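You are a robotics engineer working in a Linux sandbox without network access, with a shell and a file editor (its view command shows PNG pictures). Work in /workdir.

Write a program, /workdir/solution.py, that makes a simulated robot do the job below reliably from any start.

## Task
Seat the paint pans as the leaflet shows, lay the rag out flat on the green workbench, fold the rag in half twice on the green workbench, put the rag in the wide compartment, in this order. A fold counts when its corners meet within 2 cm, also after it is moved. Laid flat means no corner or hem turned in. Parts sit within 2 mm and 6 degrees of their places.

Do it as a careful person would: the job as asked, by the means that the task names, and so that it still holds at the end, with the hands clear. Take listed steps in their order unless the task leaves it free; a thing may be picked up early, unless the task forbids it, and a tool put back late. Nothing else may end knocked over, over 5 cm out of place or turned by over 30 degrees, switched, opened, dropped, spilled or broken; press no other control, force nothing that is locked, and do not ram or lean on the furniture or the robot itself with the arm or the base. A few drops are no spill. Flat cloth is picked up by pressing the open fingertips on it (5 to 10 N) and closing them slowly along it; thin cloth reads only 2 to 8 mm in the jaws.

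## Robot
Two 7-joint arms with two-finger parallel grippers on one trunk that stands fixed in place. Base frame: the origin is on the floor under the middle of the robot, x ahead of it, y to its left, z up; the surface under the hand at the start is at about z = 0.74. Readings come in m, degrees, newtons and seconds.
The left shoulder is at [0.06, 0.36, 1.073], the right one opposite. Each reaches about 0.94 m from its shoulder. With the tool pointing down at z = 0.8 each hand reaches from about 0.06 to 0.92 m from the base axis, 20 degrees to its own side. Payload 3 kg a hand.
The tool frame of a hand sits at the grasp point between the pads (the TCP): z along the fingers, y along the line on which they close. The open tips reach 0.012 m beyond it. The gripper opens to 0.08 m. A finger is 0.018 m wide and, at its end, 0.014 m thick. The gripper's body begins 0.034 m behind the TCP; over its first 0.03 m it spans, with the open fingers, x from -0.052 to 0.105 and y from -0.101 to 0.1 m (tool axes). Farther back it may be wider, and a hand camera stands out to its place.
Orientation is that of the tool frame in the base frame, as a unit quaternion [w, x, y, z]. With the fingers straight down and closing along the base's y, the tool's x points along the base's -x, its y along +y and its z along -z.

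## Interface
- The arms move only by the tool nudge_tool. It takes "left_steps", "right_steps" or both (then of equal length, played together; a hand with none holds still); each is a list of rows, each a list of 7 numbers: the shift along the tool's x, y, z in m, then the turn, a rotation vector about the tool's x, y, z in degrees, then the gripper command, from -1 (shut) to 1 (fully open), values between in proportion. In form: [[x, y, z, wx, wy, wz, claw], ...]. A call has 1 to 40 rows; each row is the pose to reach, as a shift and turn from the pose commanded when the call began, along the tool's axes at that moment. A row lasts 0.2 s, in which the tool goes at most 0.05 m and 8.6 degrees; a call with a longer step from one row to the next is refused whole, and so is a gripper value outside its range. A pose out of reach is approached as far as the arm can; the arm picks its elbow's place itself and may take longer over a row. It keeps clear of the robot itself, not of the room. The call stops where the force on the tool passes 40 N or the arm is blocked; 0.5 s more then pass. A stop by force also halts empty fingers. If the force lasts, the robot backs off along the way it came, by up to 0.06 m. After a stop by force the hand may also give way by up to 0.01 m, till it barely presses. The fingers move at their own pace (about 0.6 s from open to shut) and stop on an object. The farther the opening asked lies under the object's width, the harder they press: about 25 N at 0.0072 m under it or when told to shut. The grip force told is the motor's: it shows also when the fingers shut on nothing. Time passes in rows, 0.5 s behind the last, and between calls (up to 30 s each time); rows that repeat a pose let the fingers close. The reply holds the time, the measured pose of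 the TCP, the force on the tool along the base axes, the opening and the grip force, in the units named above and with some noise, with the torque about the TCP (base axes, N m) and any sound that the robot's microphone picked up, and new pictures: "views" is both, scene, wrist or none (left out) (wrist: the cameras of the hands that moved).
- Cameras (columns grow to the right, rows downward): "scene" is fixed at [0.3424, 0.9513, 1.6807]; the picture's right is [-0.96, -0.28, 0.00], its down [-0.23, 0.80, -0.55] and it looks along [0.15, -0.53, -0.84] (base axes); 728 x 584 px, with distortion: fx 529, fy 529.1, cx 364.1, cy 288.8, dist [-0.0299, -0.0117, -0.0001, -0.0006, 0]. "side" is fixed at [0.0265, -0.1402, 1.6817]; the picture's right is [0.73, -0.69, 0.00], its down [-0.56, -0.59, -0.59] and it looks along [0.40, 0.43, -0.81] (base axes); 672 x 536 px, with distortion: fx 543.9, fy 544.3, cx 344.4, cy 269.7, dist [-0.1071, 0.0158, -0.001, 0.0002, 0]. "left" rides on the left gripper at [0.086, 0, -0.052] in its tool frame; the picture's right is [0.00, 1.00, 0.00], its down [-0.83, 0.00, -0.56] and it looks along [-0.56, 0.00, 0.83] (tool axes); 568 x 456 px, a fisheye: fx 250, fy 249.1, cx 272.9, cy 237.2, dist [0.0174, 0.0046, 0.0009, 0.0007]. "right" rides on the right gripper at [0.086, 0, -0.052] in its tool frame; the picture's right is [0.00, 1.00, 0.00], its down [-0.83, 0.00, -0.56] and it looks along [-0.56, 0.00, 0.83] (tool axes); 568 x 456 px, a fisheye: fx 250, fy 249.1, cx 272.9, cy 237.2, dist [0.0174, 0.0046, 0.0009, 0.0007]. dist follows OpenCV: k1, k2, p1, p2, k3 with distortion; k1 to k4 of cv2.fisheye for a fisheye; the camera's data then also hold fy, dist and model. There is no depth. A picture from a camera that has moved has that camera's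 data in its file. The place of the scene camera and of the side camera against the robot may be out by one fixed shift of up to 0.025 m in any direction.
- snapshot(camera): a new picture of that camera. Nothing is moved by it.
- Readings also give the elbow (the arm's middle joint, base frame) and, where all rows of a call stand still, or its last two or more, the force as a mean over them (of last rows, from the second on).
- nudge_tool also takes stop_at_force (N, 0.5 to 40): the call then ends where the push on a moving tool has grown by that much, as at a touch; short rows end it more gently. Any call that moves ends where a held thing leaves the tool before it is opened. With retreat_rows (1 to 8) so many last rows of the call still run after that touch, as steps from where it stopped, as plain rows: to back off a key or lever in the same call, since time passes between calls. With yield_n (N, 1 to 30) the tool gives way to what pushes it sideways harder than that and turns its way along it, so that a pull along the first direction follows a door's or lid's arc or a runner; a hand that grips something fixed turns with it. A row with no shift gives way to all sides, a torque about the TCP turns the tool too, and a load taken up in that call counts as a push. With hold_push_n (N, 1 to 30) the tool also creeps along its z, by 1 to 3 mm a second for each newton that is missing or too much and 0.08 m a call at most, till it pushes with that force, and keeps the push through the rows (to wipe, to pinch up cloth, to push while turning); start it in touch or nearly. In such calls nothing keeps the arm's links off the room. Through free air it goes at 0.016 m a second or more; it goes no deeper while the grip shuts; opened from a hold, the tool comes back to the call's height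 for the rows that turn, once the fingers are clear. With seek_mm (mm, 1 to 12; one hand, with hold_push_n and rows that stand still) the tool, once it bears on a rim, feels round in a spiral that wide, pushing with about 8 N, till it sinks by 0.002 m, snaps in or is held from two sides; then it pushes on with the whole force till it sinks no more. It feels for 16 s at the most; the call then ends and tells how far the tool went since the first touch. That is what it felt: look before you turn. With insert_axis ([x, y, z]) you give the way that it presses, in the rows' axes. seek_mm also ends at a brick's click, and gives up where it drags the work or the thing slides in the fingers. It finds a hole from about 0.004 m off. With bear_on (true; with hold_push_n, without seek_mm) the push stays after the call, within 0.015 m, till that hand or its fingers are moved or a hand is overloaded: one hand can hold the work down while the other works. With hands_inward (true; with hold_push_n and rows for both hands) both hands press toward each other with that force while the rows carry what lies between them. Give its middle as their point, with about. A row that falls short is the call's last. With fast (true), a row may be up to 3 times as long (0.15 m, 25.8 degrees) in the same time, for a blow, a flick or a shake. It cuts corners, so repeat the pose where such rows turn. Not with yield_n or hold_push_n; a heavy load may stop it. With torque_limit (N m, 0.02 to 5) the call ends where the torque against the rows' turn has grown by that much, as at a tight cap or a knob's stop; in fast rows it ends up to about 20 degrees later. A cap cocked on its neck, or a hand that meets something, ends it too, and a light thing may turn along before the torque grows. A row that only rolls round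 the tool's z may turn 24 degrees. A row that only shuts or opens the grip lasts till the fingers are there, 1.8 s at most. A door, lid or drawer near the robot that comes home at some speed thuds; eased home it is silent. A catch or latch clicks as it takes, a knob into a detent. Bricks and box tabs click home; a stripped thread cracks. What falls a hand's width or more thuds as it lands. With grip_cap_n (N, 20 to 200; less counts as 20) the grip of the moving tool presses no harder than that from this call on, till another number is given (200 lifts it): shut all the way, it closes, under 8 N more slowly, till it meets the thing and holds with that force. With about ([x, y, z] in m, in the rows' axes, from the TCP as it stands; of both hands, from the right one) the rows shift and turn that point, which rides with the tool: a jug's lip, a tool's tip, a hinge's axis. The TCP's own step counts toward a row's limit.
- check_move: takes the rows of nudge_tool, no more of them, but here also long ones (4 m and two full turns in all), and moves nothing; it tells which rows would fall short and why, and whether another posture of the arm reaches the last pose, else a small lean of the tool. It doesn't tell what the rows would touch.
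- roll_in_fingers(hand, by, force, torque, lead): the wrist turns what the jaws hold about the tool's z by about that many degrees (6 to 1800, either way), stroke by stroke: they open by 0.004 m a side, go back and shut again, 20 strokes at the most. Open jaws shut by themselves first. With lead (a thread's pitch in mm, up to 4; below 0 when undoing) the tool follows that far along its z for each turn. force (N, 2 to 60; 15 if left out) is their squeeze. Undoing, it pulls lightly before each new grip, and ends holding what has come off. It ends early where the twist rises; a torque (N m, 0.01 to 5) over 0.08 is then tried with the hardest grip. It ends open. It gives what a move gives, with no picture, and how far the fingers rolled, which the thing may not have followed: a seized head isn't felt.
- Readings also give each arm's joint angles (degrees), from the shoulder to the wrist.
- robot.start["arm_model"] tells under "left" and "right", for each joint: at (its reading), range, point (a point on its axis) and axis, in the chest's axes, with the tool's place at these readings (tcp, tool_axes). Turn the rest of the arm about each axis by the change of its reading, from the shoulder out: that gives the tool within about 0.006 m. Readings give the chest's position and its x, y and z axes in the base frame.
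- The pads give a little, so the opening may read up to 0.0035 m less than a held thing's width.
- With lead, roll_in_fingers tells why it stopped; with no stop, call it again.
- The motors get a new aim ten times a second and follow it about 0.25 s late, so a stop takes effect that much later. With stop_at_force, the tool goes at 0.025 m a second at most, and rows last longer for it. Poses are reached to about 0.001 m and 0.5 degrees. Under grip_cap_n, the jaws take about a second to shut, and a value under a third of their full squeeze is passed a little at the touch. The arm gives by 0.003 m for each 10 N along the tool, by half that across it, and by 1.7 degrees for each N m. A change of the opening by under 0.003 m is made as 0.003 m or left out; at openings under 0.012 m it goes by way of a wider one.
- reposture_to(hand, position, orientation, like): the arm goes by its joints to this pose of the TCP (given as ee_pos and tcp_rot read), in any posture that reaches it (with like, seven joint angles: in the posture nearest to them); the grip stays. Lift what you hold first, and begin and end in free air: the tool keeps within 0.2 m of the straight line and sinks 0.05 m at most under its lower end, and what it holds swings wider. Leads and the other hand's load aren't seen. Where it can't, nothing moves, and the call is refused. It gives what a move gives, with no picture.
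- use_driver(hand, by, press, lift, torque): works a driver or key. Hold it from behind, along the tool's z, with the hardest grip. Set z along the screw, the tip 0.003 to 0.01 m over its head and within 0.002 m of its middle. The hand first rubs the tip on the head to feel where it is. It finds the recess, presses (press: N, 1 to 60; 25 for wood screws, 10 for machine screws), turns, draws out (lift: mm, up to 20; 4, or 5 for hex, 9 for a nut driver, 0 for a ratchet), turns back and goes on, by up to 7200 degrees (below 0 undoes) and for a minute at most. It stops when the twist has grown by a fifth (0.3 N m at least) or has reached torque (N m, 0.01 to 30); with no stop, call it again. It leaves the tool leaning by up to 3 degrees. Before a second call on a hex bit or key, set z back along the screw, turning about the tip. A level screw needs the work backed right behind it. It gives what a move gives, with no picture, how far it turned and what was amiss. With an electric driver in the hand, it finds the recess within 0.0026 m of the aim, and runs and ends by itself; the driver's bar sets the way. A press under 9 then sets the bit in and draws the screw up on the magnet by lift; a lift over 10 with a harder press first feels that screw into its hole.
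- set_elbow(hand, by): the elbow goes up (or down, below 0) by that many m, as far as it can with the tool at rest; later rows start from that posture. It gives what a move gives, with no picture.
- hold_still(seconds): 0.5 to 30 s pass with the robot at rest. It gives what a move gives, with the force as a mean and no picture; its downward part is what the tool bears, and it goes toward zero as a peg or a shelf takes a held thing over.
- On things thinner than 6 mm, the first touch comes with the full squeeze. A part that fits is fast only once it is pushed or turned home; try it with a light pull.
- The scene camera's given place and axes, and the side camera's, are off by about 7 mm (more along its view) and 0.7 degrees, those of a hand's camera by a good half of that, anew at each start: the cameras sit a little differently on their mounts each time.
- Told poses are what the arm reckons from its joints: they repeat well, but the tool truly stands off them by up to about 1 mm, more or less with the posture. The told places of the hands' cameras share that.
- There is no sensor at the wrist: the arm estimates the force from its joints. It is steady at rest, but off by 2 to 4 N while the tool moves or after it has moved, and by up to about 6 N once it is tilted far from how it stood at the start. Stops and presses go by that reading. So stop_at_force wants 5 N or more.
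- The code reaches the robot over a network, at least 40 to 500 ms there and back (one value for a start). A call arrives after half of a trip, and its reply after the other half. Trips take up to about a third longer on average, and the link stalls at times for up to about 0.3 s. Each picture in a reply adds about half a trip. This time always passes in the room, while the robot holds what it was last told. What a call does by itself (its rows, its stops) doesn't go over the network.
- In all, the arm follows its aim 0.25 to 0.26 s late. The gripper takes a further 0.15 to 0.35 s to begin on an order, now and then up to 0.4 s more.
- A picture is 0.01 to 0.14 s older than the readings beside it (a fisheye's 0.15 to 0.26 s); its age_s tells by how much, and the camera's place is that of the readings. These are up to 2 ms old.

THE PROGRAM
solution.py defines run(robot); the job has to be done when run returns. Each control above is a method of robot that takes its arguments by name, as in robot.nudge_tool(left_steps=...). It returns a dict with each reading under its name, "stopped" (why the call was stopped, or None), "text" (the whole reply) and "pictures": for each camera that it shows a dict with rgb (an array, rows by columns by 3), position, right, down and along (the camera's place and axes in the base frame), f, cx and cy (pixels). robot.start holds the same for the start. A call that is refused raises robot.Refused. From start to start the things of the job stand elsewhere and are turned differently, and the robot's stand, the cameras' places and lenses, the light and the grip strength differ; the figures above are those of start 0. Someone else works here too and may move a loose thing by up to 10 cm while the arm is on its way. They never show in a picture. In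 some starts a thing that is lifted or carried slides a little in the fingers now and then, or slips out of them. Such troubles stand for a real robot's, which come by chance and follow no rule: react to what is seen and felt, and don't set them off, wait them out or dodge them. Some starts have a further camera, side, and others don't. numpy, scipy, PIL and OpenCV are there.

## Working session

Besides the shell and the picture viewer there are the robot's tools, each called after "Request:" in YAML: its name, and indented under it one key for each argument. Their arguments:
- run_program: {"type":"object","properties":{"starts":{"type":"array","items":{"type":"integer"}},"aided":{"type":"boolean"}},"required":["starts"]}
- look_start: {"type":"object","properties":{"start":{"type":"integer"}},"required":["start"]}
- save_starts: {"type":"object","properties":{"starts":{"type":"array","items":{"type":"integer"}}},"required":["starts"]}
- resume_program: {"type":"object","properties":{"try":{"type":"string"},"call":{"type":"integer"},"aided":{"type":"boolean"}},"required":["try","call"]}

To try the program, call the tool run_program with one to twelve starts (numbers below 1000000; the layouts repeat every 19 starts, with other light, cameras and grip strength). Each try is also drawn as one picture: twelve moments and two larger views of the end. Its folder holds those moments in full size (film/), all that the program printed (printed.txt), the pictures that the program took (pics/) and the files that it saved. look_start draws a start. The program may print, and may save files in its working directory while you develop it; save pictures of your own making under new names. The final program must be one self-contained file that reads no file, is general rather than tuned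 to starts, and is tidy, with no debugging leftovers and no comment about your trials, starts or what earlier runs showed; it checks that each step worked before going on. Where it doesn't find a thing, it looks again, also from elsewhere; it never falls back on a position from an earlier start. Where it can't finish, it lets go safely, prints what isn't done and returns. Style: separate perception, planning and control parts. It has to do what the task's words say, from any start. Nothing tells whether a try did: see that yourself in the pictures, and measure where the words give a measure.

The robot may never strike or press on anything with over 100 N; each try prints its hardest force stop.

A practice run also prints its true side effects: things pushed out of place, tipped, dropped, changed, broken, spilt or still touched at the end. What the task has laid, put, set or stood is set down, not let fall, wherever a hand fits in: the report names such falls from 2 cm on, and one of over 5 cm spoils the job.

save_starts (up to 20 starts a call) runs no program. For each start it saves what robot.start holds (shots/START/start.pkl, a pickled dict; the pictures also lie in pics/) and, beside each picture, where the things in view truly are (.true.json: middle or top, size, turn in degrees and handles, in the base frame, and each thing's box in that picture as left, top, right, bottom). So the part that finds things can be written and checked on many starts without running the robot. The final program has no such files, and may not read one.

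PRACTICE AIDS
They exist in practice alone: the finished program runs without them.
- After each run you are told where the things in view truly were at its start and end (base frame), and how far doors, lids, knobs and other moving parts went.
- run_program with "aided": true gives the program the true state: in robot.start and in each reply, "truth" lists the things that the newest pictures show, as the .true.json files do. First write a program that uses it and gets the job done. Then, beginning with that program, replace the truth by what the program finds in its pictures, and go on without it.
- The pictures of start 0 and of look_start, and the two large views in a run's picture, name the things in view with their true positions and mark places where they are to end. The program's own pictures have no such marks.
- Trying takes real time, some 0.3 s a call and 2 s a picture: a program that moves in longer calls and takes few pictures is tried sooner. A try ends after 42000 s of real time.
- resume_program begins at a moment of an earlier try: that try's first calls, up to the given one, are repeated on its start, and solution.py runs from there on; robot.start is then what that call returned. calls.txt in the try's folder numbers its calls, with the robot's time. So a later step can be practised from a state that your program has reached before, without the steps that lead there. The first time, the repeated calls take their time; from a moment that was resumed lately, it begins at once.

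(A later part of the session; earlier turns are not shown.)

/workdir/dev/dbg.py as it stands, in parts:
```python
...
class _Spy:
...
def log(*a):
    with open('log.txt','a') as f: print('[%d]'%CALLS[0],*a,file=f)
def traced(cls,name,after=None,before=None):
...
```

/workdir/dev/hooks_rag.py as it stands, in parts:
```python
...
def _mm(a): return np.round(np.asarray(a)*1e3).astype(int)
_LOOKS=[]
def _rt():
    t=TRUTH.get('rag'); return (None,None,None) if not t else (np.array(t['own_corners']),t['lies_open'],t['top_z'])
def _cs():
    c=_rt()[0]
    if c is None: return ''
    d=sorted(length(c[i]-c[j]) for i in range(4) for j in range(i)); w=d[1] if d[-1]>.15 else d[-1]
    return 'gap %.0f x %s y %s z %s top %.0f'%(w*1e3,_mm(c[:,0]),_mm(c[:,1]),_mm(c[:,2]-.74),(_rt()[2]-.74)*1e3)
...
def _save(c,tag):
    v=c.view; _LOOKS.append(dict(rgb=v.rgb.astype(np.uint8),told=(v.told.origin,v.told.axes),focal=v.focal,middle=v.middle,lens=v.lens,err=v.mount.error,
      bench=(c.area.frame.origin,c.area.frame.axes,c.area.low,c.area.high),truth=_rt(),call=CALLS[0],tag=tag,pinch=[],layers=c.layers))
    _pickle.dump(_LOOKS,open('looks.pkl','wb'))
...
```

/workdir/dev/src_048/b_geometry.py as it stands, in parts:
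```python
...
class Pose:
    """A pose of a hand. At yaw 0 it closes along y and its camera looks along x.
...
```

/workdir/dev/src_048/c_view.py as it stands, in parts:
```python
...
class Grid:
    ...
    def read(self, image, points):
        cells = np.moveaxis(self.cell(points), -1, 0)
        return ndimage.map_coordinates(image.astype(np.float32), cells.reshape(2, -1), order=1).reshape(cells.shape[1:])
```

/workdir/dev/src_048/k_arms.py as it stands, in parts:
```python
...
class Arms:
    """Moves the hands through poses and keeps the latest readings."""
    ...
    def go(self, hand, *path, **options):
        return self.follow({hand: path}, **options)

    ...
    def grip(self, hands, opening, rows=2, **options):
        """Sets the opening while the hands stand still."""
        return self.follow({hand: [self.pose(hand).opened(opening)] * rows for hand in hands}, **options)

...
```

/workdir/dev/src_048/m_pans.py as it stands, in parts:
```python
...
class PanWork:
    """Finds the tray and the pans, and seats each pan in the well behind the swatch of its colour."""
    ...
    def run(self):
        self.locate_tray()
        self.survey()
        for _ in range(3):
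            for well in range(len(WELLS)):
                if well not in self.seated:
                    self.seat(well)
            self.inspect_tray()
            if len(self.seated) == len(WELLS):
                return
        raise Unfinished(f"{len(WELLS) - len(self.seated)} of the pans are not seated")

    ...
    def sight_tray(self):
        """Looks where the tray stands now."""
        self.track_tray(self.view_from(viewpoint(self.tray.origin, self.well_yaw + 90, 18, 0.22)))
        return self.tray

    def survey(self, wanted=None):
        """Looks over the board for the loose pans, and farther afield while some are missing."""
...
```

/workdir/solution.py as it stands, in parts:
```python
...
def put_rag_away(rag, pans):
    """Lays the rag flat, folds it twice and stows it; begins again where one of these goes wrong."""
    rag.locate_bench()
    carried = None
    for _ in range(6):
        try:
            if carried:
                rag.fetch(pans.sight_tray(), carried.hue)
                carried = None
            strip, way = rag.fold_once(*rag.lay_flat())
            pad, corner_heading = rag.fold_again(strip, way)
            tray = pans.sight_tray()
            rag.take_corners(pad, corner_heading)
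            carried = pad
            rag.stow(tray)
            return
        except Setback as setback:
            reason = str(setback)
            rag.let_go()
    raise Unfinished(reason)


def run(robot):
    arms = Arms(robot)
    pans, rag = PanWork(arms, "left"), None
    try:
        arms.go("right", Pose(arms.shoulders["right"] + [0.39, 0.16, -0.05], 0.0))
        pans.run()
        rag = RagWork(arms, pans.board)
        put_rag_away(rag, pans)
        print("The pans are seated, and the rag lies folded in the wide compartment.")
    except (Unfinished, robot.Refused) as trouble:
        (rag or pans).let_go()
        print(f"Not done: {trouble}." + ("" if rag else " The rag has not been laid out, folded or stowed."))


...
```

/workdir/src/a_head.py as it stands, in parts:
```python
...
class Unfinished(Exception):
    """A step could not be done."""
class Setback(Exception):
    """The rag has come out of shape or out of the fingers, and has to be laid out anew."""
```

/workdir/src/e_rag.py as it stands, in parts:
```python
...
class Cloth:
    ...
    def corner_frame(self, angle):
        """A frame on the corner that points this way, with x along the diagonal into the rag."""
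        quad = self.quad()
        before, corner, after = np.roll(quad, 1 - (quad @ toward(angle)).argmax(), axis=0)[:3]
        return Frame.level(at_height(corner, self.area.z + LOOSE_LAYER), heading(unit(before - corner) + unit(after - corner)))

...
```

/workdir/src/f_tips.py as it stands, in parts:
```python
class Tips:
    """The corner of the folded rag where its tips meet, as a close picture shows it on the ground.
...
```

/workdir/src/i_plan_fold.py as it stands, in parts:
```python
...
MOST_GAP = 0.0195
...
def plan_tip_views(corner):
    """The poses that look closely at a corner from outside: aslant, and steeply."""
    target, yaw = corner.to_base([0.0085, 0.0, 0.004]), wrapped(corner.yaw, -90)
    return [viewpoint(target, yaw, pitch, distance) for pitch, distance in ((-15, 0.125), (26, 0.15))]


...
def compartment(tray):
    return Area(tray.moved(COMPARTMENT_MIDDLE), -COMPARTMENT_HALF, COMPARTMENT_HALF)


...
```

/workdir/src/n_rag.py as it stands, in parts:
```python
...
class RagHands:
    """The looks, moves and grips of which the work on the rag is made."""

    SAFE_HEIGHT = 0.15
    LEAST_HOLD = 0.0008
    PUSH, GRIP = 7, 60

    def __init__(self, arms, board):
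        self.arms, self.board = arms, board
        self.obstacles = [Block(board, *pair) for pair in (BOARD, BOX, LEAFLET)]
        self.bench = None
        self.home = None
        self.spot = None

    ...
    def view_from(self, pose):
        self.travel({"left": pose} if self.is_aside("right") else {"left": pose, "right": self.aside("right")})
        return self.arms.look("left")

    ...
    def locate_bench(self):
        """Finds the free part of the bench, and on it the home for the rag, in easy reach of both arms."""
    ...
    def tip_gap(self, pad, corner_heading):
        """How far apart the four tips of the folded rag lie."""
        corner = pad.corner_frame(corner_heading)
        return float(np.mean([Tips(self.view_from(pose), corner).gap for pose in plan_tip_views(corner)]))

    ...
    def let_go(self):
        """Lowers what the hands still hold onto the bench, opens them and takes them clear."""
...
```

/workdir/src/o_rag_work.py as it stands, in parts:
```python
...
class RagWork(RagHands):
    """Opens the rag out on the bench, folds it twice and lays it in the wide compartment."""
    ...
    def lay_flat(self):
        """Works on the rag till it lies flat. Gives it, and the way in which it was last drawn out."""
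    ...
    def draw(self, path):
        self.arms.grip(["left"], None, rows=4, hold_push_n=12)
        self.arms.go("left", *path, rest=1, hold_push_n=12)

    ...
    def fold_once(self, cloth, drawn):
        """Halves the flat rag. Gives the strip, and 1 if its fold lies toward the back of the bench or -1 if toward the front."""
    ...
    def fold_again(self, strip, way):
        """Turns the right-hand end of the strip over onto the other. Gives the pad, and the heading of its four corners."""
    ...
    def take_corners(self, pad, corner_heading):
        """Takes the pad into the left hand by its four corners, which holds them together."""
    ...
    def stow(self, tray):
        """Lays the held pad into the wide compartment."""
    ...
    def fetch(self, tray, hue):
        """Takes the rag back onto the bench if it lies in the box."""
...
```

```bash
cd /workdir && python - <<'E'
s=open('src/m_pans.py').read()
s=s.replace('''        self.survey()
        for _ in range(3):
''','''        self.survey()
        self.seat_all()

    def seat_all(self):
        """Seats pans till a look at the tray shows all of them in their places."""
        for _ in range(3):
''')
open('src/m_pans.py','w').write(s)
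s=open('src/o_rag_work.py').read()
s=s.replace('''        self.arms.grip(["left"], None, rows=4, hold_push_n=12)
        self.arms.go("left", *path, rest=1, hold_push_n=12)''','''        self.arms.grip(["left"], None, rows=4, hold_push_n=self.FIRM_PUSH)
        self.arms.go("left", *path, rest=1, hold_push_n=self.FIRM_PUSH)''')
open('src/o_rag_work.py','w').write(s)
s=open('src/n_rag.py').read()
s=s.replace("    PUSH, GRIP = 7, 60","    PUSH, FIRM_PUSH, GRIP = 7, 10, 60")
open('src/n_rag.py','w').write(s)
E
cat > src/z_job.py <<'E'


# ======================================================================================
# The job
# ======================================================================================

def put_rag_away(rag, pans, rounds=8):
    """Lays the rag flat, folds it twice and stows it; begins again where one of these goes wrong."""
    rag.locate_bench()
    carried = None
    for rounds_left in reversed(range(rounds)):
        try:
            if carried:
                rag.fetch(pans.sight_tray(), carried.hue)
                pans.seat_all()
                carried = None
            strip, way = rag.fold_once(*rag.lay_flat())
            pad, corner_heading = rag.fold_again(strip, way)
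            if rounds_left and rag.tip_gap(pad, corner_heading) > MOST_GAP:
                raise Setback("the corners of the folded rag do not meet")
            tray = pans.sight_tray()
            rag.take_corners(pad, corner_heading)
            carried = pad
            rag.stow(tray)
            return
        except Setback as setback:
            reason = str(setback)
            rag.let_go()
    raise Unfinished(reason)


def run(robot):
    arms = Arms(robot)
    pans, rag = PanWork(arms, "left"), None
    try:
        arms.go("right", Pose(arms.shoulders["right"] + [0.39, 0.16, -0.05], 0.0))
        pans.run()
        rag = RagWork(arms, pans.board)
        put_rag_away(rag, pans)
        print("The pans are seated, and the rag lies folded in the wide compartment.")
    except Exception as trouble:
        (rag or pans).let_go()
        print(f"Not done: {trouble}." + ("" if rag else " The rag has not been laid out, folded or stowed."))
E
cat > dev/full.py <<'E'
_tg=RagWork.tip_gap
def _tg2(s,pad,h):
    corner=pad.corner_frame(h); gs=[]; tag='close' if pad.area is not s.bench else 'padc'
    for pose in plan_tip_views(corner):
        class C: pass
        c=C(); c.view=s.view_from(pose); c.area=s.bench; c.layers=0; _save(c,tag)
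        _LOOKS[-1].update(corner=(corner.origin,corner.axes),diag=True); _pickle.dump(_LOOKS,open('looks.pkl','wb'))
        gs.append(Tips(c.view,corner).gap)
    log('== tips',tag,_mm(gs),_cs())
    if tag=='close' and _FORCE: _FORCE.pop(); return 1.
    return float(np.mean(gs))
RagWork.tip_gap=_tg2
RagWork.MOST_STEPS=30
_N=[0]; _lf=RagWork.lay_flat; _FORCE=[]
def _lf2(s):
    _N[0]+=1
    if _N[0]>4: raise Unfinished('dev cap')
    return _lf(s)
RagWork.lay_flat=_lf2
traced(PanWork,'seat_all',lambda s,r: log('== PANS t %.0f'%s.arms.reading['clock']))
_run=run
def run(robot):
    _run(_Spy(robot)); log('== DONE',_cs())
E
cat > dev/force.py <<'E'
_FORCE.append(1)
def _stop(s): raise Unfinished('dev stop after fetch')
_sa=PanWork.seat_all
def _sa2(s):
    _sa(s)
    if not _FORCE: _N[0]=99; log('== after fetch',_cs(),_rt()[1])
PanWork.seat_all=_sa2
E
./build.sh dev/hooks_pan.py dev/hooks_rag.py dev/full.py dev/force.py; grep -n "def let_go" -A14 src/m_pans.py
```

```text
247:    def let_go(self):
248-        arms, hand = self.arms, self.hand
249-        arms.grip([hand], max(arms.width(hand), 0.03) + 0.008)
250-        arms.go(hand, arms.pose(hand).backed(0.03), step=0.015)
251-
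252-    def park(self, index, held):
253-        """Sets a pan down in the wide compartment, where there is room to take it by its ends."""
254-        goal = parking_frame(self.tray, self.pans.values())
255-        if abs(held.axes[1, 1]) > 0.7:
256-            goal = goal.moved(np.zeros(3), UP * 90)
257-        pose = parking_pose(held, goal, self.well_yaw)
258-        if self.carry(pose.shifted(UP * 0.03)):
259-            self.arms.go(self.hand, pose.shifted(UP * 0.008), step=0.02)
260-            self.arms.go(self.hand, pose, step=0.004, stop_at_force=7)
261-            self.pans[index] = goal
```

Request:
run_program:
  starts: [76,77,79,81,84,85,86,88,90,93,94,80]
  aided: true

```text
start 76: the program ran to its end; ended at 2241 s after 898 calls; force stops 0; side effects: none; picture: runs/070_start76/film.png
truly, at the start (base frame, m): yellow paint pan middle [0.408, 0.63, 0.756], turned 1.0 degrees; orange paint pan middle [0.345, 0.548, 0.756], turned 3.0 degrees; red paint pan middle [0.401, 0.475, 0.756], turned 6.0 degrees; pink paint pan middle [0.329, 0.401, 0.756], turned 2.0 degrees; purple paint pan middle [0.328, 0.757, 0.756], turned 31.0 degrees; blue paint pan middle [0.397, 0.383, 0.756], turned 150.0 degrees; teal paint pan middle [0.408, 0.548, 0.756], turned -3.0 degrees; green paint pan middle [0.321, 0.486, 0.756], turned 91.0 degrees; brown paint pan middle [0.306, 0.652, 0.751], turned -179.0 degrees; black paint pan middle [0.417, 0.722, 0.756], turned -11.0 degrees; rag middle [0.475, 0.019, 0.766], its own corners [[0.517, 0.039, 0.741], [0.443, 0.127, 0.742], [0.529, 0.08, 0.78], [0.473, -0.075, 0.741]], 19% lying open; green workbench top [0.707, 0.518, 0.74], turned 90.0 degrees; wide compartment top [0.577, 0.642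, 0.755], turned 90.0 degrees; paint board middle [0.515, 0.548, 0.75], turned -90.0 degrees; sketch box middle [0.577, 0.548, 0.761], turned -90.0 degrees
truly, at the end (base frame, m): yellow paint pan middle [0.637, 0.496, 0.762], turned -91.0 degrees; orange paint pan middle [0.637, 0.463, 0.762], turned -91.0 degrees; red paint pan middle [0.637, 0.428, 0.762], turned -91.0 degrees; pink paint pan middle [0.635, 0.395, 0.762], turned -91.0 degrees; purple paint pan middle [0.636, 0.361, 0.762], turned -91.0 degrees; blue paint pan middle [0.536, 0.498, 0.762], turned 89.0 degrees; teal paint pan middle [0.536, 0.464, 0.762], turned -91.0 degrees; green paint pan middle [0.534, 0.43, 0.762], turned 89.0 degrees; brown paint pan middle [0.533, 0.396, 0.762], turned 89.0 degrees; black paint pan middle [0.533, 0.362, 0.762], turned -91.0 degrees; rag middle [0.662, -0.091, 0.75], its own corners [[0.709, -0.017, 0.741], [0.675, -0.029, 0.741], [0.669, 0.002, 0.741], [0.649, 0.002, 0.741]], 18% lying open; green workbench top [0.707, 0.518, 0.74], turned 90.0 degrees; wide compartment top [0.584, 0.64, 0.755], turned 89.0 degrees; sketch box middle [0.583, 0.547, 0.761], turned -91.0 degrees; paint leaflet middle [0.845, 0.514, 0.873], turned -91.0 degrees; paint board middle [0.515, 0.548, 0.75], turned -90.0 degrees
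Not done: dev cap.

start 77: the program ran to its end; ended at 1209 s after 541 calls; force stops 0; side effects: none; picture: runs/070_start77/film.png
truly, at the start (base frame, m): yellow paint pan middle [0.408, 0.63, 0.756], turned 1.0 degrees; orange paint pan middle [0.33, 0.54, 0.756], turned 36.0 degrees; red paint pan middle [0.408, 0.466, 0.756], turned 0.0 degrees; pink paint pan middle [0.315, 0.387, 0.755], turned 90.0 degrees; purple paint pan middle [0.321, 0.699, 0.756], turned -43.0 degrees; blue paint pan middle [0.408, 0.384, 0.756], turned 3.0 degrees; teal paint pan middle [0.408, 0.548, 0.756], turned -3.0 degrees; green paint pan middle [0.345, 0.466, 0.756], turned -1.0 degrees; brown paint pan middle [0.345, 0.63, 0.756], turned 0.0 degrees; black paint pan middle [0.377, 0.76, 0.756], turned 108.0 degrees; rag middle [0.515, 0.011, 0.767], its own corners [[0.563, 0.024, 0.741], [0.497, 0.104, 0.741], [0.566, 0.063, 0.797], [0.497, -0.109, 0.741]], 21% lying open; green workbench top [0.707, 0.518, 0.74], turned 90.0 degrees; wide compartment top [0.577, 0.642, 0.755], turned 90.0 degrees; paint board middle [0.515, 0.548, 0.75], turned -90.0 degrees; sketch box middle [0.577, 0.548, 0.761], turned -90.0 degrees; paint leaflet middle [0.828, 0.502, 0.873], turned -92.0 degrees
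truly, at the end (base frame, m): yellow paint pan middle [0.636, 0.498, 0.762], turned -91.0 degrees; orange paint pan middle [0.636, 0.465, 0.762], turned -90.0 degrees; red paint pan middle [0.635, 0.43, 0.762], turned -90.0 degrees; pink paint pan middle [0.636, 0.396, 0.762], turned -90.0 degrees; purple paint pan middle [0.634, 0.363, 0.762], turned -90.0 degrees; blue paint pan middle [0.535, 0.499, 0.762], turned -90.0 degrees; teal paint pan middle [0.534, 0.465, 0.762], turned -91.0 degrees; green paint pan middle [0.534, 0.431, 0.762], turned -90.0 degrees; brown paint pan middle [0.533, 0.397, 0.762], turned -91.0 degrees; black paint pan middle [0.532, 0.363, 0.762], turned 90.0 degrees; rag middle [0.642, -0.051, 0.748], its own corners [[0.74, -0.016, 0.747], [0.682, 0.013, 0.744], [0.607, 0.08, 0.741], [0.584, 0.079, 0.748]], 35% lying open; green workbench top [0.707, 0.518, 0.74], turned 90.0 degrees; wide compartment top [0.581, 0.642, 0.755], turned 90.0 degrees; sketch box middle [0.58, 0.548, 0.761], turned -90.0 degrees; paint leaflet middle [0.828, 0.502, 0.873], turned -92.0 degrees; paint board middle [0.515, 0.548, 0.75], turned -90.0 degrees
Not done: dev cap.

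start 79: the program ran to its end; ended at 1648 s after 617 calls; force stops 0; side effects: none; picture: runs/070_start79/film.png
truly, at the start (base frame, m): yellow paint pan middle [0.358, 0.63, 0.756], turned 1.0 degrees; orange paint pan middle [0.261, 0.528, 0.754], turned 137.0 degrees; red paint pan middle [0.358, 0.466, 0.756], turned 0.0 degrees; pink paint pan middle [0.258, 0.408, 0.751], turned -179.0 degrees; purple paint pan middle [0.279, 0.675, 0.756], turned 11.0 degrees; blue paint pan middle [0.319, 0.38, 0.756], turned -174.0 degrees; teal paint pan middle [0.346, 0.535, 0.756], turned 19.0 degrees; green paint pan middle [0.295, 0.466, 0.756], turned -1.0 degrees; brown paint pan middle [0.284, 0.591, 0.756], turned 123.0 degrees; black paint pan middle [0.37, 0.746, 0.756], turned -3.0 degrees; rag middle [0.409, 0.065, 0.765], its own corners [[0.459, 0.087, 0.744], [0.407, 0.179, 0.741], [0.473, 0.113, 0.772], [0.418, -0.047, 0.741]], 20% lying open; green workbench top [0.657, 0.518, 0.74], turned 90.0 degrees; wide compartment top [0.527, 0.641, 0.755], turned 90.0 degrees
truly, at the end (base frame, m): yellow paint pan middle [0.588, 0.502, 0.762], turned -91.0 degrees; orange paint pan middle [0.586, 0.469, 0.762], turned -91.0 degrees; red paint pan middle [0.586, 0.434, 0.762], turned -92.0 degrees; pink paint pan middle [0.585, 0.401, 0.762], turned 89.0 degrees; purple paint pan middle [0.584, 0.367, 0.762], turned -91.0 degrees; blue paint pan middle [0.486, 0.505, 0.762], turned 88.0 degrees; teal paint pan middle [0.485, 0.471, 0.762], turned -92.0 degrees; green paint pan middle [0.484, 0.437, 0.762], turned -91.0 degrees; brown paint pan middle [0.482, 0.403, 0.762], turned 88.0 degrees; black paint pan middle [0.482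, 0.368, 0.762], turned -91.0 degrees; rag middle [0.556, 0.023, 0.753], its own corners [[0.513, 0.009, 0.741], [0.436, 0.157, 0.741], [0.596, 0.107, 0.748], [0.72, -0.104, 0.741]], 37% lying open; green workbench top [0.657, 0.518, 0.74], turned 90.0 degrees; wide compartment top [0.535, 0.646, 0.755], turned 89.0 degrees; blue t-shirt middle [0.715, -0.329, 0.735], its own corners (two of the hem, then the upper outer ends) [[0.72, -0.248, 0.702], [0.738, -0.324, 0.701], [0.617, -0.345, 0.701], [0.788, -0.268, 0.703]], the middle of its top edge [0.662, -0.421, 0.702], 17% lying open
Not done: the rag does not lie flat.

start 81: the program ran to its end; ended at 1428 s after 682 calls; force stops 0; side effects: none; picture: runs/070_start81/film.png
truly, at the start (base frame, m): yellow paint pan middle [0.408, 0.73, 0.756], turned 1.0 degrees; orange paint pan middle [0.361, 0.651, 0.756], turned -3.0 degrees; red paint pan middle [0.408, 0.566, 0.756], turned 0.0 degrees; pink paint pan middle [0.307, 0.489, 0.753], turned 128.0 degrees; purple paint pan middle [0.335, 0.851, 0.756], turned -179.0 degrees; blue paint pan middle [0.408, 0.484, 0.756], turned 3.0 degrees; teal paint pan middle [0.408, 0.648, 0.756], turned -3.0 degrees; green paint pan middle [0.345, 0.566, 0.756], turned -1.0 degrees; brown paint pan middle [0.311, 0.763, 0.753], turned -22.0 degrees; black paint pan middle [0.409, 0.859, 0.756], turned -35.0 degrees; rag middle [0.544, 0.139, 0.765], its own corners [[0.593, 0.138, 0.741], [0.554, 0.255, 0.754], [0.568, 0.145, 0.792], [0.53, 0.005, 0.741]], 23% lying open; green workbench top [0.707, 0.618, 0.74], turned 90.0 degrees; wide compartment top [0.577, 0.742, 0.755], turned 90.0 degrees; paint board middle [0.515, 0.648, 0.75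], turned -90.0 degrees; sketch box middle [0.577, 0.648, 0.761], turned -90.0 degrees
truly, at the end (base frame, m): yellow paint pan middle [0.632, 0.599, 0.762], turned -89.0 degrees; orange paint pan middle [0.633, 0.565, 0.762], turned -89.0 degrees; red paint pan middle [0.634, 0.532, 0.762], turned -89.0 degrees; pink paint pan middle [0.634, 0.497, 0.762], turned -89.0 degrees; purple paint pan middle [0.634, 0.464, 0.762], turned 91.0 degrees; blue paint pan middle [0.53, 0.597, 0.762], turned -89.0 degrees; teal paint pan middle [0.531, 0.563, 0.762], turned -89.0 degrees; green paint pan middle [0.531, 0.529, 0.762], turned -90.0 degrees; brown paint pan middle [0.532, 0.495, 0.762], turned -89.0 degrees; black paint pan middle [0.532, 0.462, 0.762], turned 91.0 degrees; rag middle [0.599, 0.085, 0.75], its own corners [[0.453, 0.193, 0.741], [0.568, 0.065, 0.741], [0.721, -0.01, 0.741], [0.569, 0.201, 0.741]], 41% lying open; green workbench top [0.707, 0.618, 0.74], turned 90.0 degrees; wide compartment top [0.574, 0.741, 0.755], turned 91.0 degrees; sketch box middle [0.576, 0.648, 0.761], turned -89.0 degrees; paint board middle [0.515, 0.648, 0.75], turned -90.0 degrees; paint leaflet middle [0.851, 0.619, 0.873], turned -89.0 degrees
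Not done: dev cap.

start 84: the program ran to its end; ended at 1492 s after 669 calls; force stops 0; side effects: none; picture: runs/070_start84/film.png
truly, at the start (base frame, m): yellow paint pan middle [0.36, 0.608, 0.756], turned 86.0 degrees; orange paint pan middle [0.295, 0.498, 0.756], turned 3.0 degrees; red paint pan middle [0.358, 0.416, 0.756], turned 0.0 degrees; pink paint pan middle [0.295, 0.334, 0.756], turned 2.0 degrees; purple paint pan middle [0.261, 0.642, 0.754], turned 108.0 degrees; blue paint pan middle [0.358, 0.334, 0.756], turned 3.0 degrees; teal paint pan middle [0.362, 0.481, 0.756], turned 106.0 degrees; green paint pan middle [0.273, 0.419, 0.756], turned 75.0 degrees; brown paint pan middle [0.272, 0.567, 0.756], turned -100.0 degrees; black paint pan middle [0.294, 0.709, 0.756], turned -126.0 degrees; rag middle [0.52, -0.003, 0.766], its own corners [[0.584, 0.018, 0.749], [0.508, 0.092, 0.75], [0.579, 0.038, 0.804], [0.539, -0.109, 0.741]], 20% lying open; green workbench top [0.657, 0.468, 0.74], turned 90.0 degrees; wide compartment top [0.527, 0.591, 0.755], turned 90.0 degrees
truly, at the end (base frame, m): yellow paint pan middle [0.584, 0.449, 0.762], turned 91.0 degrees; orange paint pan middle [0.584, 0.414, 0.762], turned -90.0 degrees; red paint pan middle [0.583, 0.38, 0.762], turned 90.0 degrees; pink paint pan middle [0.584, 0.347, 0.762], turned -89.0 degrees; purple paint pan middle [0.583, 0.313, 0.762], turned 90.0 degrees; blue paint pan middle [0.482, 0.449, 0.762], turned -90.0 degrees; teal paint pan middle [0.482, 0.414, 0.762], turned 90.0 degrees; green paint pan middle [0.481, 0.38, 0.762], turned -90.0 degrees; brown paint pan middle [0.481, 0.347, 0.762], turned -90.0 degrees; black paint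 pan middle [0.481, 0.313, 0.762], turned 91.0 degrees; rag middle [0.626, -0.093, 0.748], its own corners [[0.698, -0.036, 0.741], [0.65, -0.041, 0.748], [0.58, 0.031, 0.741], [0.556, 0.012, 0.754]], 33% lying open; green workbench top [0.657, 0.468, 0.74], turned 90.0 degrees; wide compartment top [0.527, 0.591, 0.755], turned 90.0 degrees; sketch box middle [0.527, 0.498, 0.761], turned -90.0 degrees; paint leaflet middle [0.797, 0.423, 0.873], turned -95.0 degrees; paint board middle [0.465, 0.498, 0.75], turned -90.0 degrees
Not done: dev cap.

start 85: the program ran to its end; ended at 1644 s after 687 calls; force stops 2, the hardest at 69 N; side effects: none; picture: runs/070_start85/film.png
truly, at the start (base frame, m): yellow paint pan middle [0.358, 0.68, 0.756], turned 1.0 degrees; orange paint pan middle [0.351, 0.761, 0.756], turned -89.0 degrees; red paint pan middle [0.358, 0.516, 0.756], turned 0.0 degrees; pink paint pan middle [0.295, 0.434, 0.756], turned 2.0 degrees; purple paint pan middle [0.261, 0.806, 0.753], turned -17.0 degrees; blue paint pan middle [0.358, 0.434, 0.756], turned 3.0 degrees; teal paint pan middle [0.343, 0.617, 0.756], turned -92.0 degrees; green paint pan middle [0.294, 0.5, 0.756], turned 37.0 degrees; brown paint pan middle [0.295, 0.68, 0.756], turned 0.0 degrees; black paint pan middle [0.358, 0.817, 0.756], turned -84.0 degrees; rag middle [0.504, 0.161, 0.765], its own corners [[0.563, 0.161, 0.755], [0.487, 0.246, 0.756], [0.531, 0.178, 0.814], [0.497, 0.042, 0.741]], 22% lying open; green workbench top [0.657, 0.568, 0.74], turned 90.0 degrees; wide compartment top [0.527, 0.692, 0.755], turned 90.0 degrees
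truly, at the end (base frame, m): yellow paint pan middle [0.585, 0.547, 0.762], turned -90.0 degrees; orange paint pan middle [0.586, 0.513, 0.762], turned -90.0 degrees; red paint pan middle [0.586, 0.48, 0.762], turned -90.0 degrees; pink paint pan middle [0.586, 0.445, 0.762], turned 90.0 degrees; purple paint pan middle [0.586, 0.411, 0.762], turned -90.0 degrees; blue paint pan middle [0.483, 0.547, 0.762], turned -90.0 degrees; teal paint pan middle [0.483, 0.513, 0.762], turned -90.0 degrees; green paint pan middle [0.483, 0.48, 0.762], turned -90.0 degrees; brown paint pan middle [0.483, 0.446, 0.762], turned -90.0 degrees; black paint pan middle [0.483, 0.411, 0.762], turned -90.0 degrees; rag middle [0.629, 0.001, 0.752], its own corners [[0.688, 0.059, 0.741], [0.556, 0.055, 0.741], [0.542, 0.08, 0.741], [0.638, 0.048, 0.747]], 24% lying open; green workbench top [0.657, 0.568, 0.74], turned 90.0 degrees; wide compartment top [0.53, 0.69, 0.755], turned 90.0 degrees; sketch box middle [0.53, 0.597, 0.761], turned -90.0 degrees; paint board middle [0.465, 0.598, 0.75], turned -90.0 degrees; paint leaflet middle [0.805, 0.569, 0.873], turned -91.0 degrees
Not done: dev cap.

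start 86: the program ran to its end; ended at 539 s after 336 calls; force stops 0; side effects: none; picture: runs/070_start86/film.png
truly, at the start (base frame, m): yellow paint pan middle [0.408, 0.63, 0.756], turned 1.0 degrees; orange paint pan middle [0.308, 0.547, 0.753], turned -102.0 degrees; red paint pan middle [0.408, 0.495, 0.756], turned 73.0 degrees; pink paint pan middle [0.345, 0.384, 0.756], turned 2.0 degrees; purple paint pan middle [0.322, 0.702, 0.756], turned 107.0 degrees; blue paint pan middle [0.408, 0.384, 0.756], turned 3.0 degrees; teal paint pan middle [0.414, 0.562, 0.756], turned 133.0 degrees; green paint pan middle [0.329, 0.48, 0.756], turned 100.0 degrees; brown paint pan middle [0.326, 0.618, 0.756], turned 142.0 degrees; black paint pan middle [0.379, 0.737, 0.756], turned 177.0 degrees; rag middle [0.507, 0.028, 0.766], its own corners [[0.549, 0.032, 0.741], [0.5, 0.139, 0.743], [0.57, 0.082, 0.806], [0.477, -0.115, 0.741]], 23% lying open; green workbench top [0.707, 0.518, 0.74], turned 90.0 degrees; wide compartment top [0.577, 0.641, 0.755], turned 90.0 degrees; paint board middle [0.515, 0.548, 0.75], turned -90.0 degrees; sketch box middle [0.577, 0.548, 0.761], turned -90.0 degrees; paint leaflet middle [0.848, 0.458, 0.873], turned -93.0 degrees
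truly, at the end (base frame, m): yellow paint pan middle [0.63, 0.494, 0.762], turned -89.0 degrees; orange paint pan middle [0.631, 0.461, 0.762], turned 91.0 degrees; red paint pan middle [0.631, 0.427, 0.762], turned -89.0 degrees; pink paint pan middle [0.631, 0.393, 0.762], turned -90.0 degrees; purple paint pan middle [0.631, 0.359, 0.762], turned 91.0 degrees; blue paint pan middle [0.528, 0.494, 0.762], turned -90.0 degrees; teal paint pan middle [0.529, 0.46, 0.762], turned 91.0 degrees; green paint pan middle [0.53, 0.425, 0.762], turned 90.0 degrees; brown paint pan middle [0.529, 0.392, 0.762], turned 90.0 degrees; black paint pan middle [0.442, 0.513, 0.763], turned -178.0 degrees; rag middle [0.507, 0.028, 0.766], its own corners [[0.549, 0.032, 0.741], [0.5, 0.139, 0.743], [0.57, 0.082, 0.806], [0.477, -0.115, 0.741]], 23% lying open; green workbench top [0.707, 0.518, 0.74], turned 90.0 degrees; wide compartment top [0.573, 0.637, 0.755], turned 91.0 degrees; sketch box middle [0.574, 0.543, 0.761], turned -89.0 degrees; paint leaflet middle [0.848, 0.458, 0.873], turned -93.0 degrees; paint board middle [0.515, 0.548, 0.75], turned -90.0 degrees
Not done: 1 of the pans are not seated. The rag has not been laid out, folded or stowed.

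start 88: the program ran to its end; ended at 1545 s after 642 calls; force stops 6, the hardest at 72 N; side effects: none; picture: runs/070_start88/film.png
truly, at the start (base frame, m): yellow paint pan middle [0.351, 0.723, 0.756], turned -44.0 degrees; orange paint pan middle [0.295, 0.648, 0.756], turned 3.0 degrees; red paint pan middle [0.358, 0.566, 0.756], turned 0.0 degrees; pink paint pan middle [0.295, 0.484, 0.756], turned 2.0 degrees; purple paint pan middle [0.254, 0.855, 0.747], turned 180.0 degrees; blue paint pan middle [0.373, 0.497, 0.756], turned 12.0 degrees; teal paint pan middle [0.356, 0.619, 0.756], turned -99.0 degrees; green paint pan middle [0.295, 0.566, 0.756], turned -1.0 degrees; brown paint pan middle [0.261, 0.717, 0.753], turned 37.0 degrees; black paint pan middle [0.328, 0.861, 0.756], turned 180.0 degrees; rag middle [0.463, 0.134, 0.766], its own corners [[0.511, 0.163, 0.745], [0.444, 0.236, 0.741], [0.508, 0.188, 0.777], [0.481, 0.026, 0.741]], 19% lying open; green workbench top [0.657, 0.618, 0.74], turned 90.0 degrees; wide compartment top [0.527, 0.741, 0.755], turned 90.0 degrees; sketch box middle [0.527, 0.648, 0.761], turned -90.0 degrees; paint board middle [0.465, 0.648, 0.75], turned -90.0 degrees; blue t-shirt middle [0.715, -0.229, 0.735], its own corners (two of the hem, then the upper outer ends) [[0.72, -0.148, 0.702], [0.738, -0.224, 0.701], [0.617, -0.245, 0.701], [0.788, -0.168, 0.703]], the middle of its top edge [0.662, -0.321, 0.702], 17% lying open
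truly, at the end (base frame, m): yellow paint pan middle [0.583, 0.599, 0.762], turned -90.0 degrees; orange paint pan middle [0.584, 0.566, 0.762], turned -90.0 degrees; red paint pan middle [0.583, 0.531, 0.762], turned -91.0 degrees; pink paint pan middle [0.584, 0.497, 0.762], turned -90.0 degrees; purple paint pan middle [0.584, 0.463, 0.762], turned 90.0 degrees; blue paint pan middle [0.482, 0.599, 0.762], turned -90.0 degrees; teal paint pan middle [0.481, 0.564, 0.762], turned -90.0 degrees; green paint pan middle [0.481, 0.532, 0.762], turned -90.0 degrees; brown paint pan middle [0.481, 0.497, 0.762], turned -90.0 degrees; black paint pan middle [0.482, 0.463, 0.762], turned 89.0 degrees; rag middle [0.664, 0.016, 0.752], its own corners [[0.766, -0.005, 0.741], [0.711, 0.048, 0.741], [0.706, 0.096, 0.741], [0.755, -0.018, 0.745]], 20% lying open; green workbench top [0.657, 0.618, 0.74], turned 90.0 degrees; wide compartment top [0.527, 0.741, 0.755], turned 90.0 degrees; sketch box middle [0.527, 0.648, 0.761], turned -90.0 degrees; paint leaflet middle [0.776, 0.565, 0.873], turned -89.0 degrees; paint board middle [0.465, 0.648, 0.75], turned -90.0 degrees
Not done: dev cap.

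start 90: the program ran to its end; ended at 1089 s after 484 calls; force stops 0; side effects: none; picture: runs/070_start90/film.png
truly, at the start (base frame, m): yellow paint pan middle [0.351, 0.71, 0.756], turned 91.0 degrees; orange paint pan middle [0.293, 0.787, 0.756], turned -102.0 degrees; red paint pan middle [0.358, 0.577, 0.756], turned 90.0 degrees; pink paint pan middle [0.295, 0.484, 0.756], turned 2.0 degrees; purple paint pan middle [0.259, 0.86, 0.753], turned 108.0 degrees; blue paint pan middle [0.358, 0.484, 0.756], turned 3.0 degrees; teal paint pan middle [0.358, 0.648, 0.756], turned -3.0 degrees; green paint pan middle [0.258, 0.567, 0.753], turned 57.0 degrees; brown paint pan middle [0.295, 0.73, 0.756], turned 0.0 degrees; black paint pan middle [0.368, 0.83, 0.756], turned 96.0 degrees; rag middle [0.47, 0.1, 0.763], its own corners [[0.512, 0.124, 0.741], [0.423, 0.209, 0.752], [0.482, 0.105, 0.788], [0.483, -0.026, 0.741]], 25% lying open; green workbench top [0.657, 0.618, 0.74], turned 90.0 degrees; wide compartment top [0.527, 0.741, 0.755], turned 90.0 degrees; blue t-shirt middle [0.715, -0.229, 0.735], its own corners (two of the hem, then the upper outer ends) [[0.72, -0.148, 0.702], [0.738, -0.224, 0.701], [0.617, -0.245, 0.701], [0.788, -0.168, 0.703]], the middle of its top edge [0.662, -0.321, 0.702], 17% lying open
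truly, at the end (base frame, m): yellow paint pan middle [0.588, 0.6, 0.762], turned 90.0 degrees; orange paint pan middle [0.588, 0.566, 0.762], turned 90.0 degrees; red paint pan middle [0.588, 0.533, 0.762], turned 90.0 degrees; pink paint pan middle [0.589, 0.498, 0.762], turned -90.0 degrees; purple paint pan middle [0.59, 0.464, 0.762], turned 90.0 degrees; blue paint pan middle [0.487, 0.6, 0.762], turned -89.0 degrees; teal paint pan middle [0.487, 0.567, 0.762], turned -90.0 degrees; green paint pan middle [0.487, 0.532, 0.762], turned -89.0 degrees; brown paint pan middle [0.486, 0.498, 0.762], turned -90.0 degrees; black paint pan middle [0.487, 0.464, 0.762], turned -90.0 degrees; rag middle [0.632, 0.082, 0.749], its own corners [[0.486, 0.148, 0.741], [0.744, 0.104, 0.742], [0.707, 0.12, 0.741], [0.582, 0.225, 0.741]], 37% lying open; green workbench top [0.657, 0.618, 0.74], turned 90.0 degrees; wide compartment top [0.532, 0.743, 0.755], turned 90.0 degrees; sketch box middle [0.532, 0.649, 0.761], turned -90.0 degrees; paint leaflet middle [0.799, 0.593, 0.873], turned -89.0 degrees; paint board middle [0.465, 0.648, 0.75], turned -90.0 degrees
Not done: dev cap.

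start 93: the program ran to its end; ended at 1266 s after 625 calls; force stops 0; side effects: none; picture: runs/070_start93/film.png
truly, at the start (base frame, m): yellow paint pan middle [0.458, 0.68, 0.756], turned 1.0 degrees; orange paint pan middle [0.395, 0.598, 0.756], turned 3.0 degrees; red paint pan middle [0.458, 0.516, 0.756], turned 0.0 degrees; pink paint pan middle [0.365, 0.439, 0.755], turned 68.0 degrees; purple paint pan middle [0.405, 0.795, 0.756], turned 77.0 degrees; blue paint pan middle [0.458, 0.434, 0.756], turned 3.0 degrees; teal paint pan middle [0.458, 0.598, 0.756], turned -3.0 degrees; green paint pan middle [0.36, 0.519, 0.752], turned 180.0 degrees; brown paint pan middle [0.361, 0.705, 0.753], turned -27.0 degrees; black paint pan middle [0.458, 0.762, 0.756], turned -2.0 degrees; rag middle [0.51, 0.124, 0.768], its own corners [[0.561, 0.139, 0.743], [0.503, 0.202, 0.76], [0.581, 0.139, 0.794], [0.533, 0.0, 0.741]], 21% lying open; green workbench top [0.757, 0.568, 0.74], turned 90.0 degrees; wide compartment top [0.627, 0.691, 0.755], turned 90.0 degrees; paint board middle [0.565, 0.598, 0.75], turned -90.0 degrees; sketch box middle [0.627, 0.598, 0.761], turned -90.0 degrees
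truly, at the end (base frame, m): yellow paint pan middle [0.683, 0.548, 0.762], turned -89.0 degrees; orange paint pan middle [0.684, 0.514, 0.762], turned -90.0 degrees; red paint pan middle [0.683, 0.481, 0.762], turned -90.0 degrees; pink paint pan middle [0.682, 0.446, 0.762], turned -90.0 degrees; purple paint pan middle [0.683, 0.412, 0.762], turned -90.0 degrees; blue paint pan middle [0.581, 0.548, 0.762], turned -90.0 degrees; teal paint pan middle [0.582, 0.514, 0.762], turned -90.0 degrees; green paint pan middle [0.581, 0.481, 0.762], turned 90.0 degrees; brown paint pan middle [0.58, 0.447, 0.762], turned -90.0 degrees; black paint pan middle [0.581, 0.413, 0.762], turned -90.0 degrees; rag middle [0.449, -0.071, 0.744], its own corners [[0.427, -0.175, 0.741], [0.426, -0.172, 0.739], [0.431, -0.176, 0.743], [0.425, -0.178, 0.742]], 27% lying open; green workbench top [0.757, 0.568, 0.74], turned 90.0 degrees; wide compartment top [0.627, 0.691, 0.755], turned 90.0 degrees
Not done: dev cap.

start 94: the program ran to its end; ended at 1109 s after 523 calls; force stops 0; side effects: none; picture: runs/070_start94/film.png
truly, at the start (base frame, m): yellow paint pan middle [0.358, 0.68, 0.756], turned 1.0 degrees; orange paint pan middle [0.295, 0.598, 0.756], turned 3.0 degrees; red paint pan middle [0.358, 0.516, 0.756], turned 0.0 degrees; pink paint pan middle [0.295, 0.434, 0.756], turned 2.0 degrees; purple paint pan middle [0.261, 0.807, 0.753], turned -10.0 degrees; blue paint pan middle [0.358, 0.434, 0.756], turned 3.0 degrees; teal paint pan middle [0.358, 0.598, 0.756], turned -3.0 degrees; green paint pan middle [0.291, 0.53, 0.756], turned 87.0 degrees; brown paint pan middle [0.303, 0.707, 0.756], turned -21.0 degrees; black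 paint pan middle [0.331, 0.807, 0.756], turned 47.0 degrees; rag middle [0.442, 0.09, 0.762], its own corners [[0.488, 0.096, 0.741], [0.459, 0.203, 0.749], [0.449, 0.103, 0.786], [0.429, -0.042, 0.741]], 26% lying open; green workbench top [0.657, 0.568, 0.74], turned 90.0 degrees; wide compartment top [0.527, 0.692, 0.755], turned 90.0 degrees
truly, at the end (base frame, m): yellow paint pan middle [0.583, 0.549, 0.762], turned -91.0 degrees; orange paint pan middle [0.584, 0.515, 0.762], turned -90.0 degrees; red paint pan middle [0.583, 0.481, 0.762], turned -89.0 degrees; pink paint pan middle [0.582, 0.447, 0.762], turned -90.0 degrees; purple paint pan middle [0.584, 0.413, 0.762], turned -90.0 degrees; blue paint pan middle [0.482, 0.549, 0.762], turned -90.0 degrees; teal paint pan middle [0.482, 0.515, 0.762], turned -90.0 degrees; green paint pan middle [0.481, 0.481, 0.762], turned 91.0 degrees; brown paint pan middle [0.481, 0.447, 0.762], turned -91.0 degrees; black paint pan middle [0.481, 0.414, 0.762], turned -90.0 degrees; rag middle [0.621, 0.017, 0.748], its own corners [[0.53, 0.138, 0.741], [0.689, 0.036, 0.741], [0.781, 0.034, 0.741], [0.483, 0.077, 0.741]], 42% lying open; green workbench top [0.657, 0.568, 0.74], turned 90.0 degrees; wide compartment top [0.527, 0.692, 0.755], turned 90.0 degrees; sketch box middle [0.527, 0.598, 0.761], turned -90.0 degrees; paint leaflet middle [0.785, 0.545, 0.873], turned -89.0 degrees; paint board middle [0.465, 0.598, 0.75], turned -90.0 degrees
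Not done: dev cap.

start 80: the program ran to its end; ended at 500 s after 291 calls; force stops 0; side effects: none; picture: runs/070_start80/film.png
truly, at the start (base frame, m): yellow paint pan middle [0.408, 0.63, 0.756], turned 1.0 degrees; orange paint pan middle [0.306, 0.555, 0.752], turned -150.0 degrees; red paint pan middle [0.408, 0.466, 0.756], turned 0.0 degrees; pink paint pan middle [0.345, 0.384, 0.756], turned 2.0 degrees; purple paint pan middle [0.343, 0.74, 0.756], turned 60.0 degrees; blue paint pan middle [0.408, 0.384, 0.756], turned 3.0 degrees; teal paint pan middle [0.408, 0.548, 0.756], turned -3.0 degrees; green paint pan middle [0.323, 0.48, 0.756], turned 124.0 degrees; brown paint pan middle [0.324, 0.663, 0.756], turned -89.0 degrees; black paint pan middle [0.408, 0.712, 0.756], turned -2.0 degrees; rag middle [0.551, 0.077, 0.766], its own corners [[0.604, 0.088, 0.749], [0.542, 0.174, 0.745], [0.616, 0.124, 0.774], [0.56, -0.044, 0.742]], 19% lying open; green workbench top [0.707, 0.518, 0.74], turned 90.0 degrees; wide compartment top [0.577, 0.642, 0.755], turned 90.0 degrees; paint board middle [0.515, 0.548, 0.75], turned -90.0 degrees; sketch box middle [0.577, 0.548, 0.761], turned -90.0 degrees
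truly, at the end (base frame, m): yellow paint pan middle [0.633, 0.499, 0.762], turned -91.0 degrees; orange paint pan middle [0.634, 0.465, 0.762], turned 90.0 degrees; red paint pan middle [0.633, 0.431, 0.762], turned -90.0 degrees; pink paint pan middle [0.433, 0.377, 0.756], turned 179.0 degrees; purple paint pan middle [0.634, 0.363, 0.762], turned -90.0 degrees; blue paint pan middle [0.532, 0.499, 0.762], turned -90.0 degrees; teal paint pan middle [0.532, 0.465, 0.762], turned -90.0 degrees; green paint pan middle [0.531, 0.431, 0.762], turned 90.0 degrees; brown paint pan middle [0.531, 0.398, 0.762], turned -90.0 degrees; black paint pan middle [0.532, 0.364, 0.762], turned -90.0 degrees; rag middle [0.551, 0.077, 0.766], its own corners [[0.604, 0.088, 0.749], [0.542, 0.174, 0.745], [0.616, 0.124, 0.774], [0.56, -0.044, 0.742]], 19% lying open; green workbench top [0.707, 0.518, 0.74], turned 90.0 degrees; wide compartment top [0.577, 0.642, 0.755], turned 90.0 degrees; sketch box middle [0.577, 0.548, 0.761], turned -90.0 degrees; paint leaflet middle [0.854, 0.446, 0.873], turned -96.0 degrees; paint board middle [0.515, 0.548, 0.75], turned -90.0 degrees
Not done: 1 of the pans are not seated. The rag has not been laid out, folded or stowed.
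```

```bash
cd /workdir; for s in 76 77 79 81 84 85 88 90 93 94; do echo "## $s"; grep -E "== (tips|SETBACK|PANS|after)|MOVED|SOUND" runs/070_start$s/log.txt | sed -E 's/ x \[.*//; s/== //; s/the corners of the folded rag do not meet/corners/; s/the rag is in the compartment, but.*/stowed-corners/' | cut -c1-70 | tr '\n' ';'; echo; done
```

```text
## 76
[238] PANS t 413;[375] SETBACK the rag is not folded;[431] tips padc [13  9] gap 13;[470] SETBACK the folded rag could not be taken up;[601] tips padc [27 22] gap 23;[601] SETBACK corners;[824] tips padc [12  4] gap 10;[858] tips close [17 12] gap 14;[858] SETBACK stowed-corners;[896] PANS t 2236;[896] after fetch gap 63;
## 77
[202] PANS t 295;[490] tips padc [18 12] gap 8;[517] tips close [22 17] gap 15;[517] SETBACK stowed-corners;[539] PANS t 1205;[539] after fetch gap 65;
## 79
[237] PANS t 472;
## 81
[366] PANS t 563;[521] SETBACK the second fold is not true;[632] tips padc [9 4] gap 11;[658] tips close [12  8] gap 10;[658] SETBACK stowed-corners;[680] PANS t 1424;[680] after fetch gap 136;
## 84
[234] PANS t 339;[379] tips padc [27 32] gap 19;[379] SETBACK corners;[515] SETBACK the rag is not folded;[611] tips padc [9 7] gap 62;[645] tips close [22 15] gap 61;[645] SETBACK stowed-corners;[667] PANS t 1488;[667] after fetch gap 49;
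## 85
[214] PANS t 339;[304] SETBACK the rag is not folded;[637] tips padc [22  7] gap 13;[663] tips close [21  8] gap 15;[663] SETBACK stowed-corners;[685] PANS t 1640;[685] after fetch gap 148;
## 88
[206] PANS t 326;[592] tips padc [19  9] gap 15;[618] tips close [28  8] gap 17;[618] SETBACK stowed-corners;[640] PANS t 1541;[640] after fetch gap 124;
## 90
[232] PANS t 382;[330] SETBACK the second fold is not true;[431] tips padc [11 10] gap 11;[460] tips close [20 12] gap 19;[460] SETBACK stowed-corners;[482] PANS t 1085;[482] after fetch gap 123;
## 93
[213] PANS t 304;[305] SETBACK the rag is not folded;[345] SETBACK the rag is not folded;[504] SETBACK the rag is not folded;[574] tips padc [9 7] gap 9;[621] SETBACK the folded rag could not be taken up;
## 94
[210] PANS t 313;[409] SETBACK the rag is not folded;[462] tips padc [9 9] gap 7;[499] tips close [24 20] gap 21;[499] SETBACK stowed-corners;[521] PANS t 1106;[521] after fetch gap 92;
```

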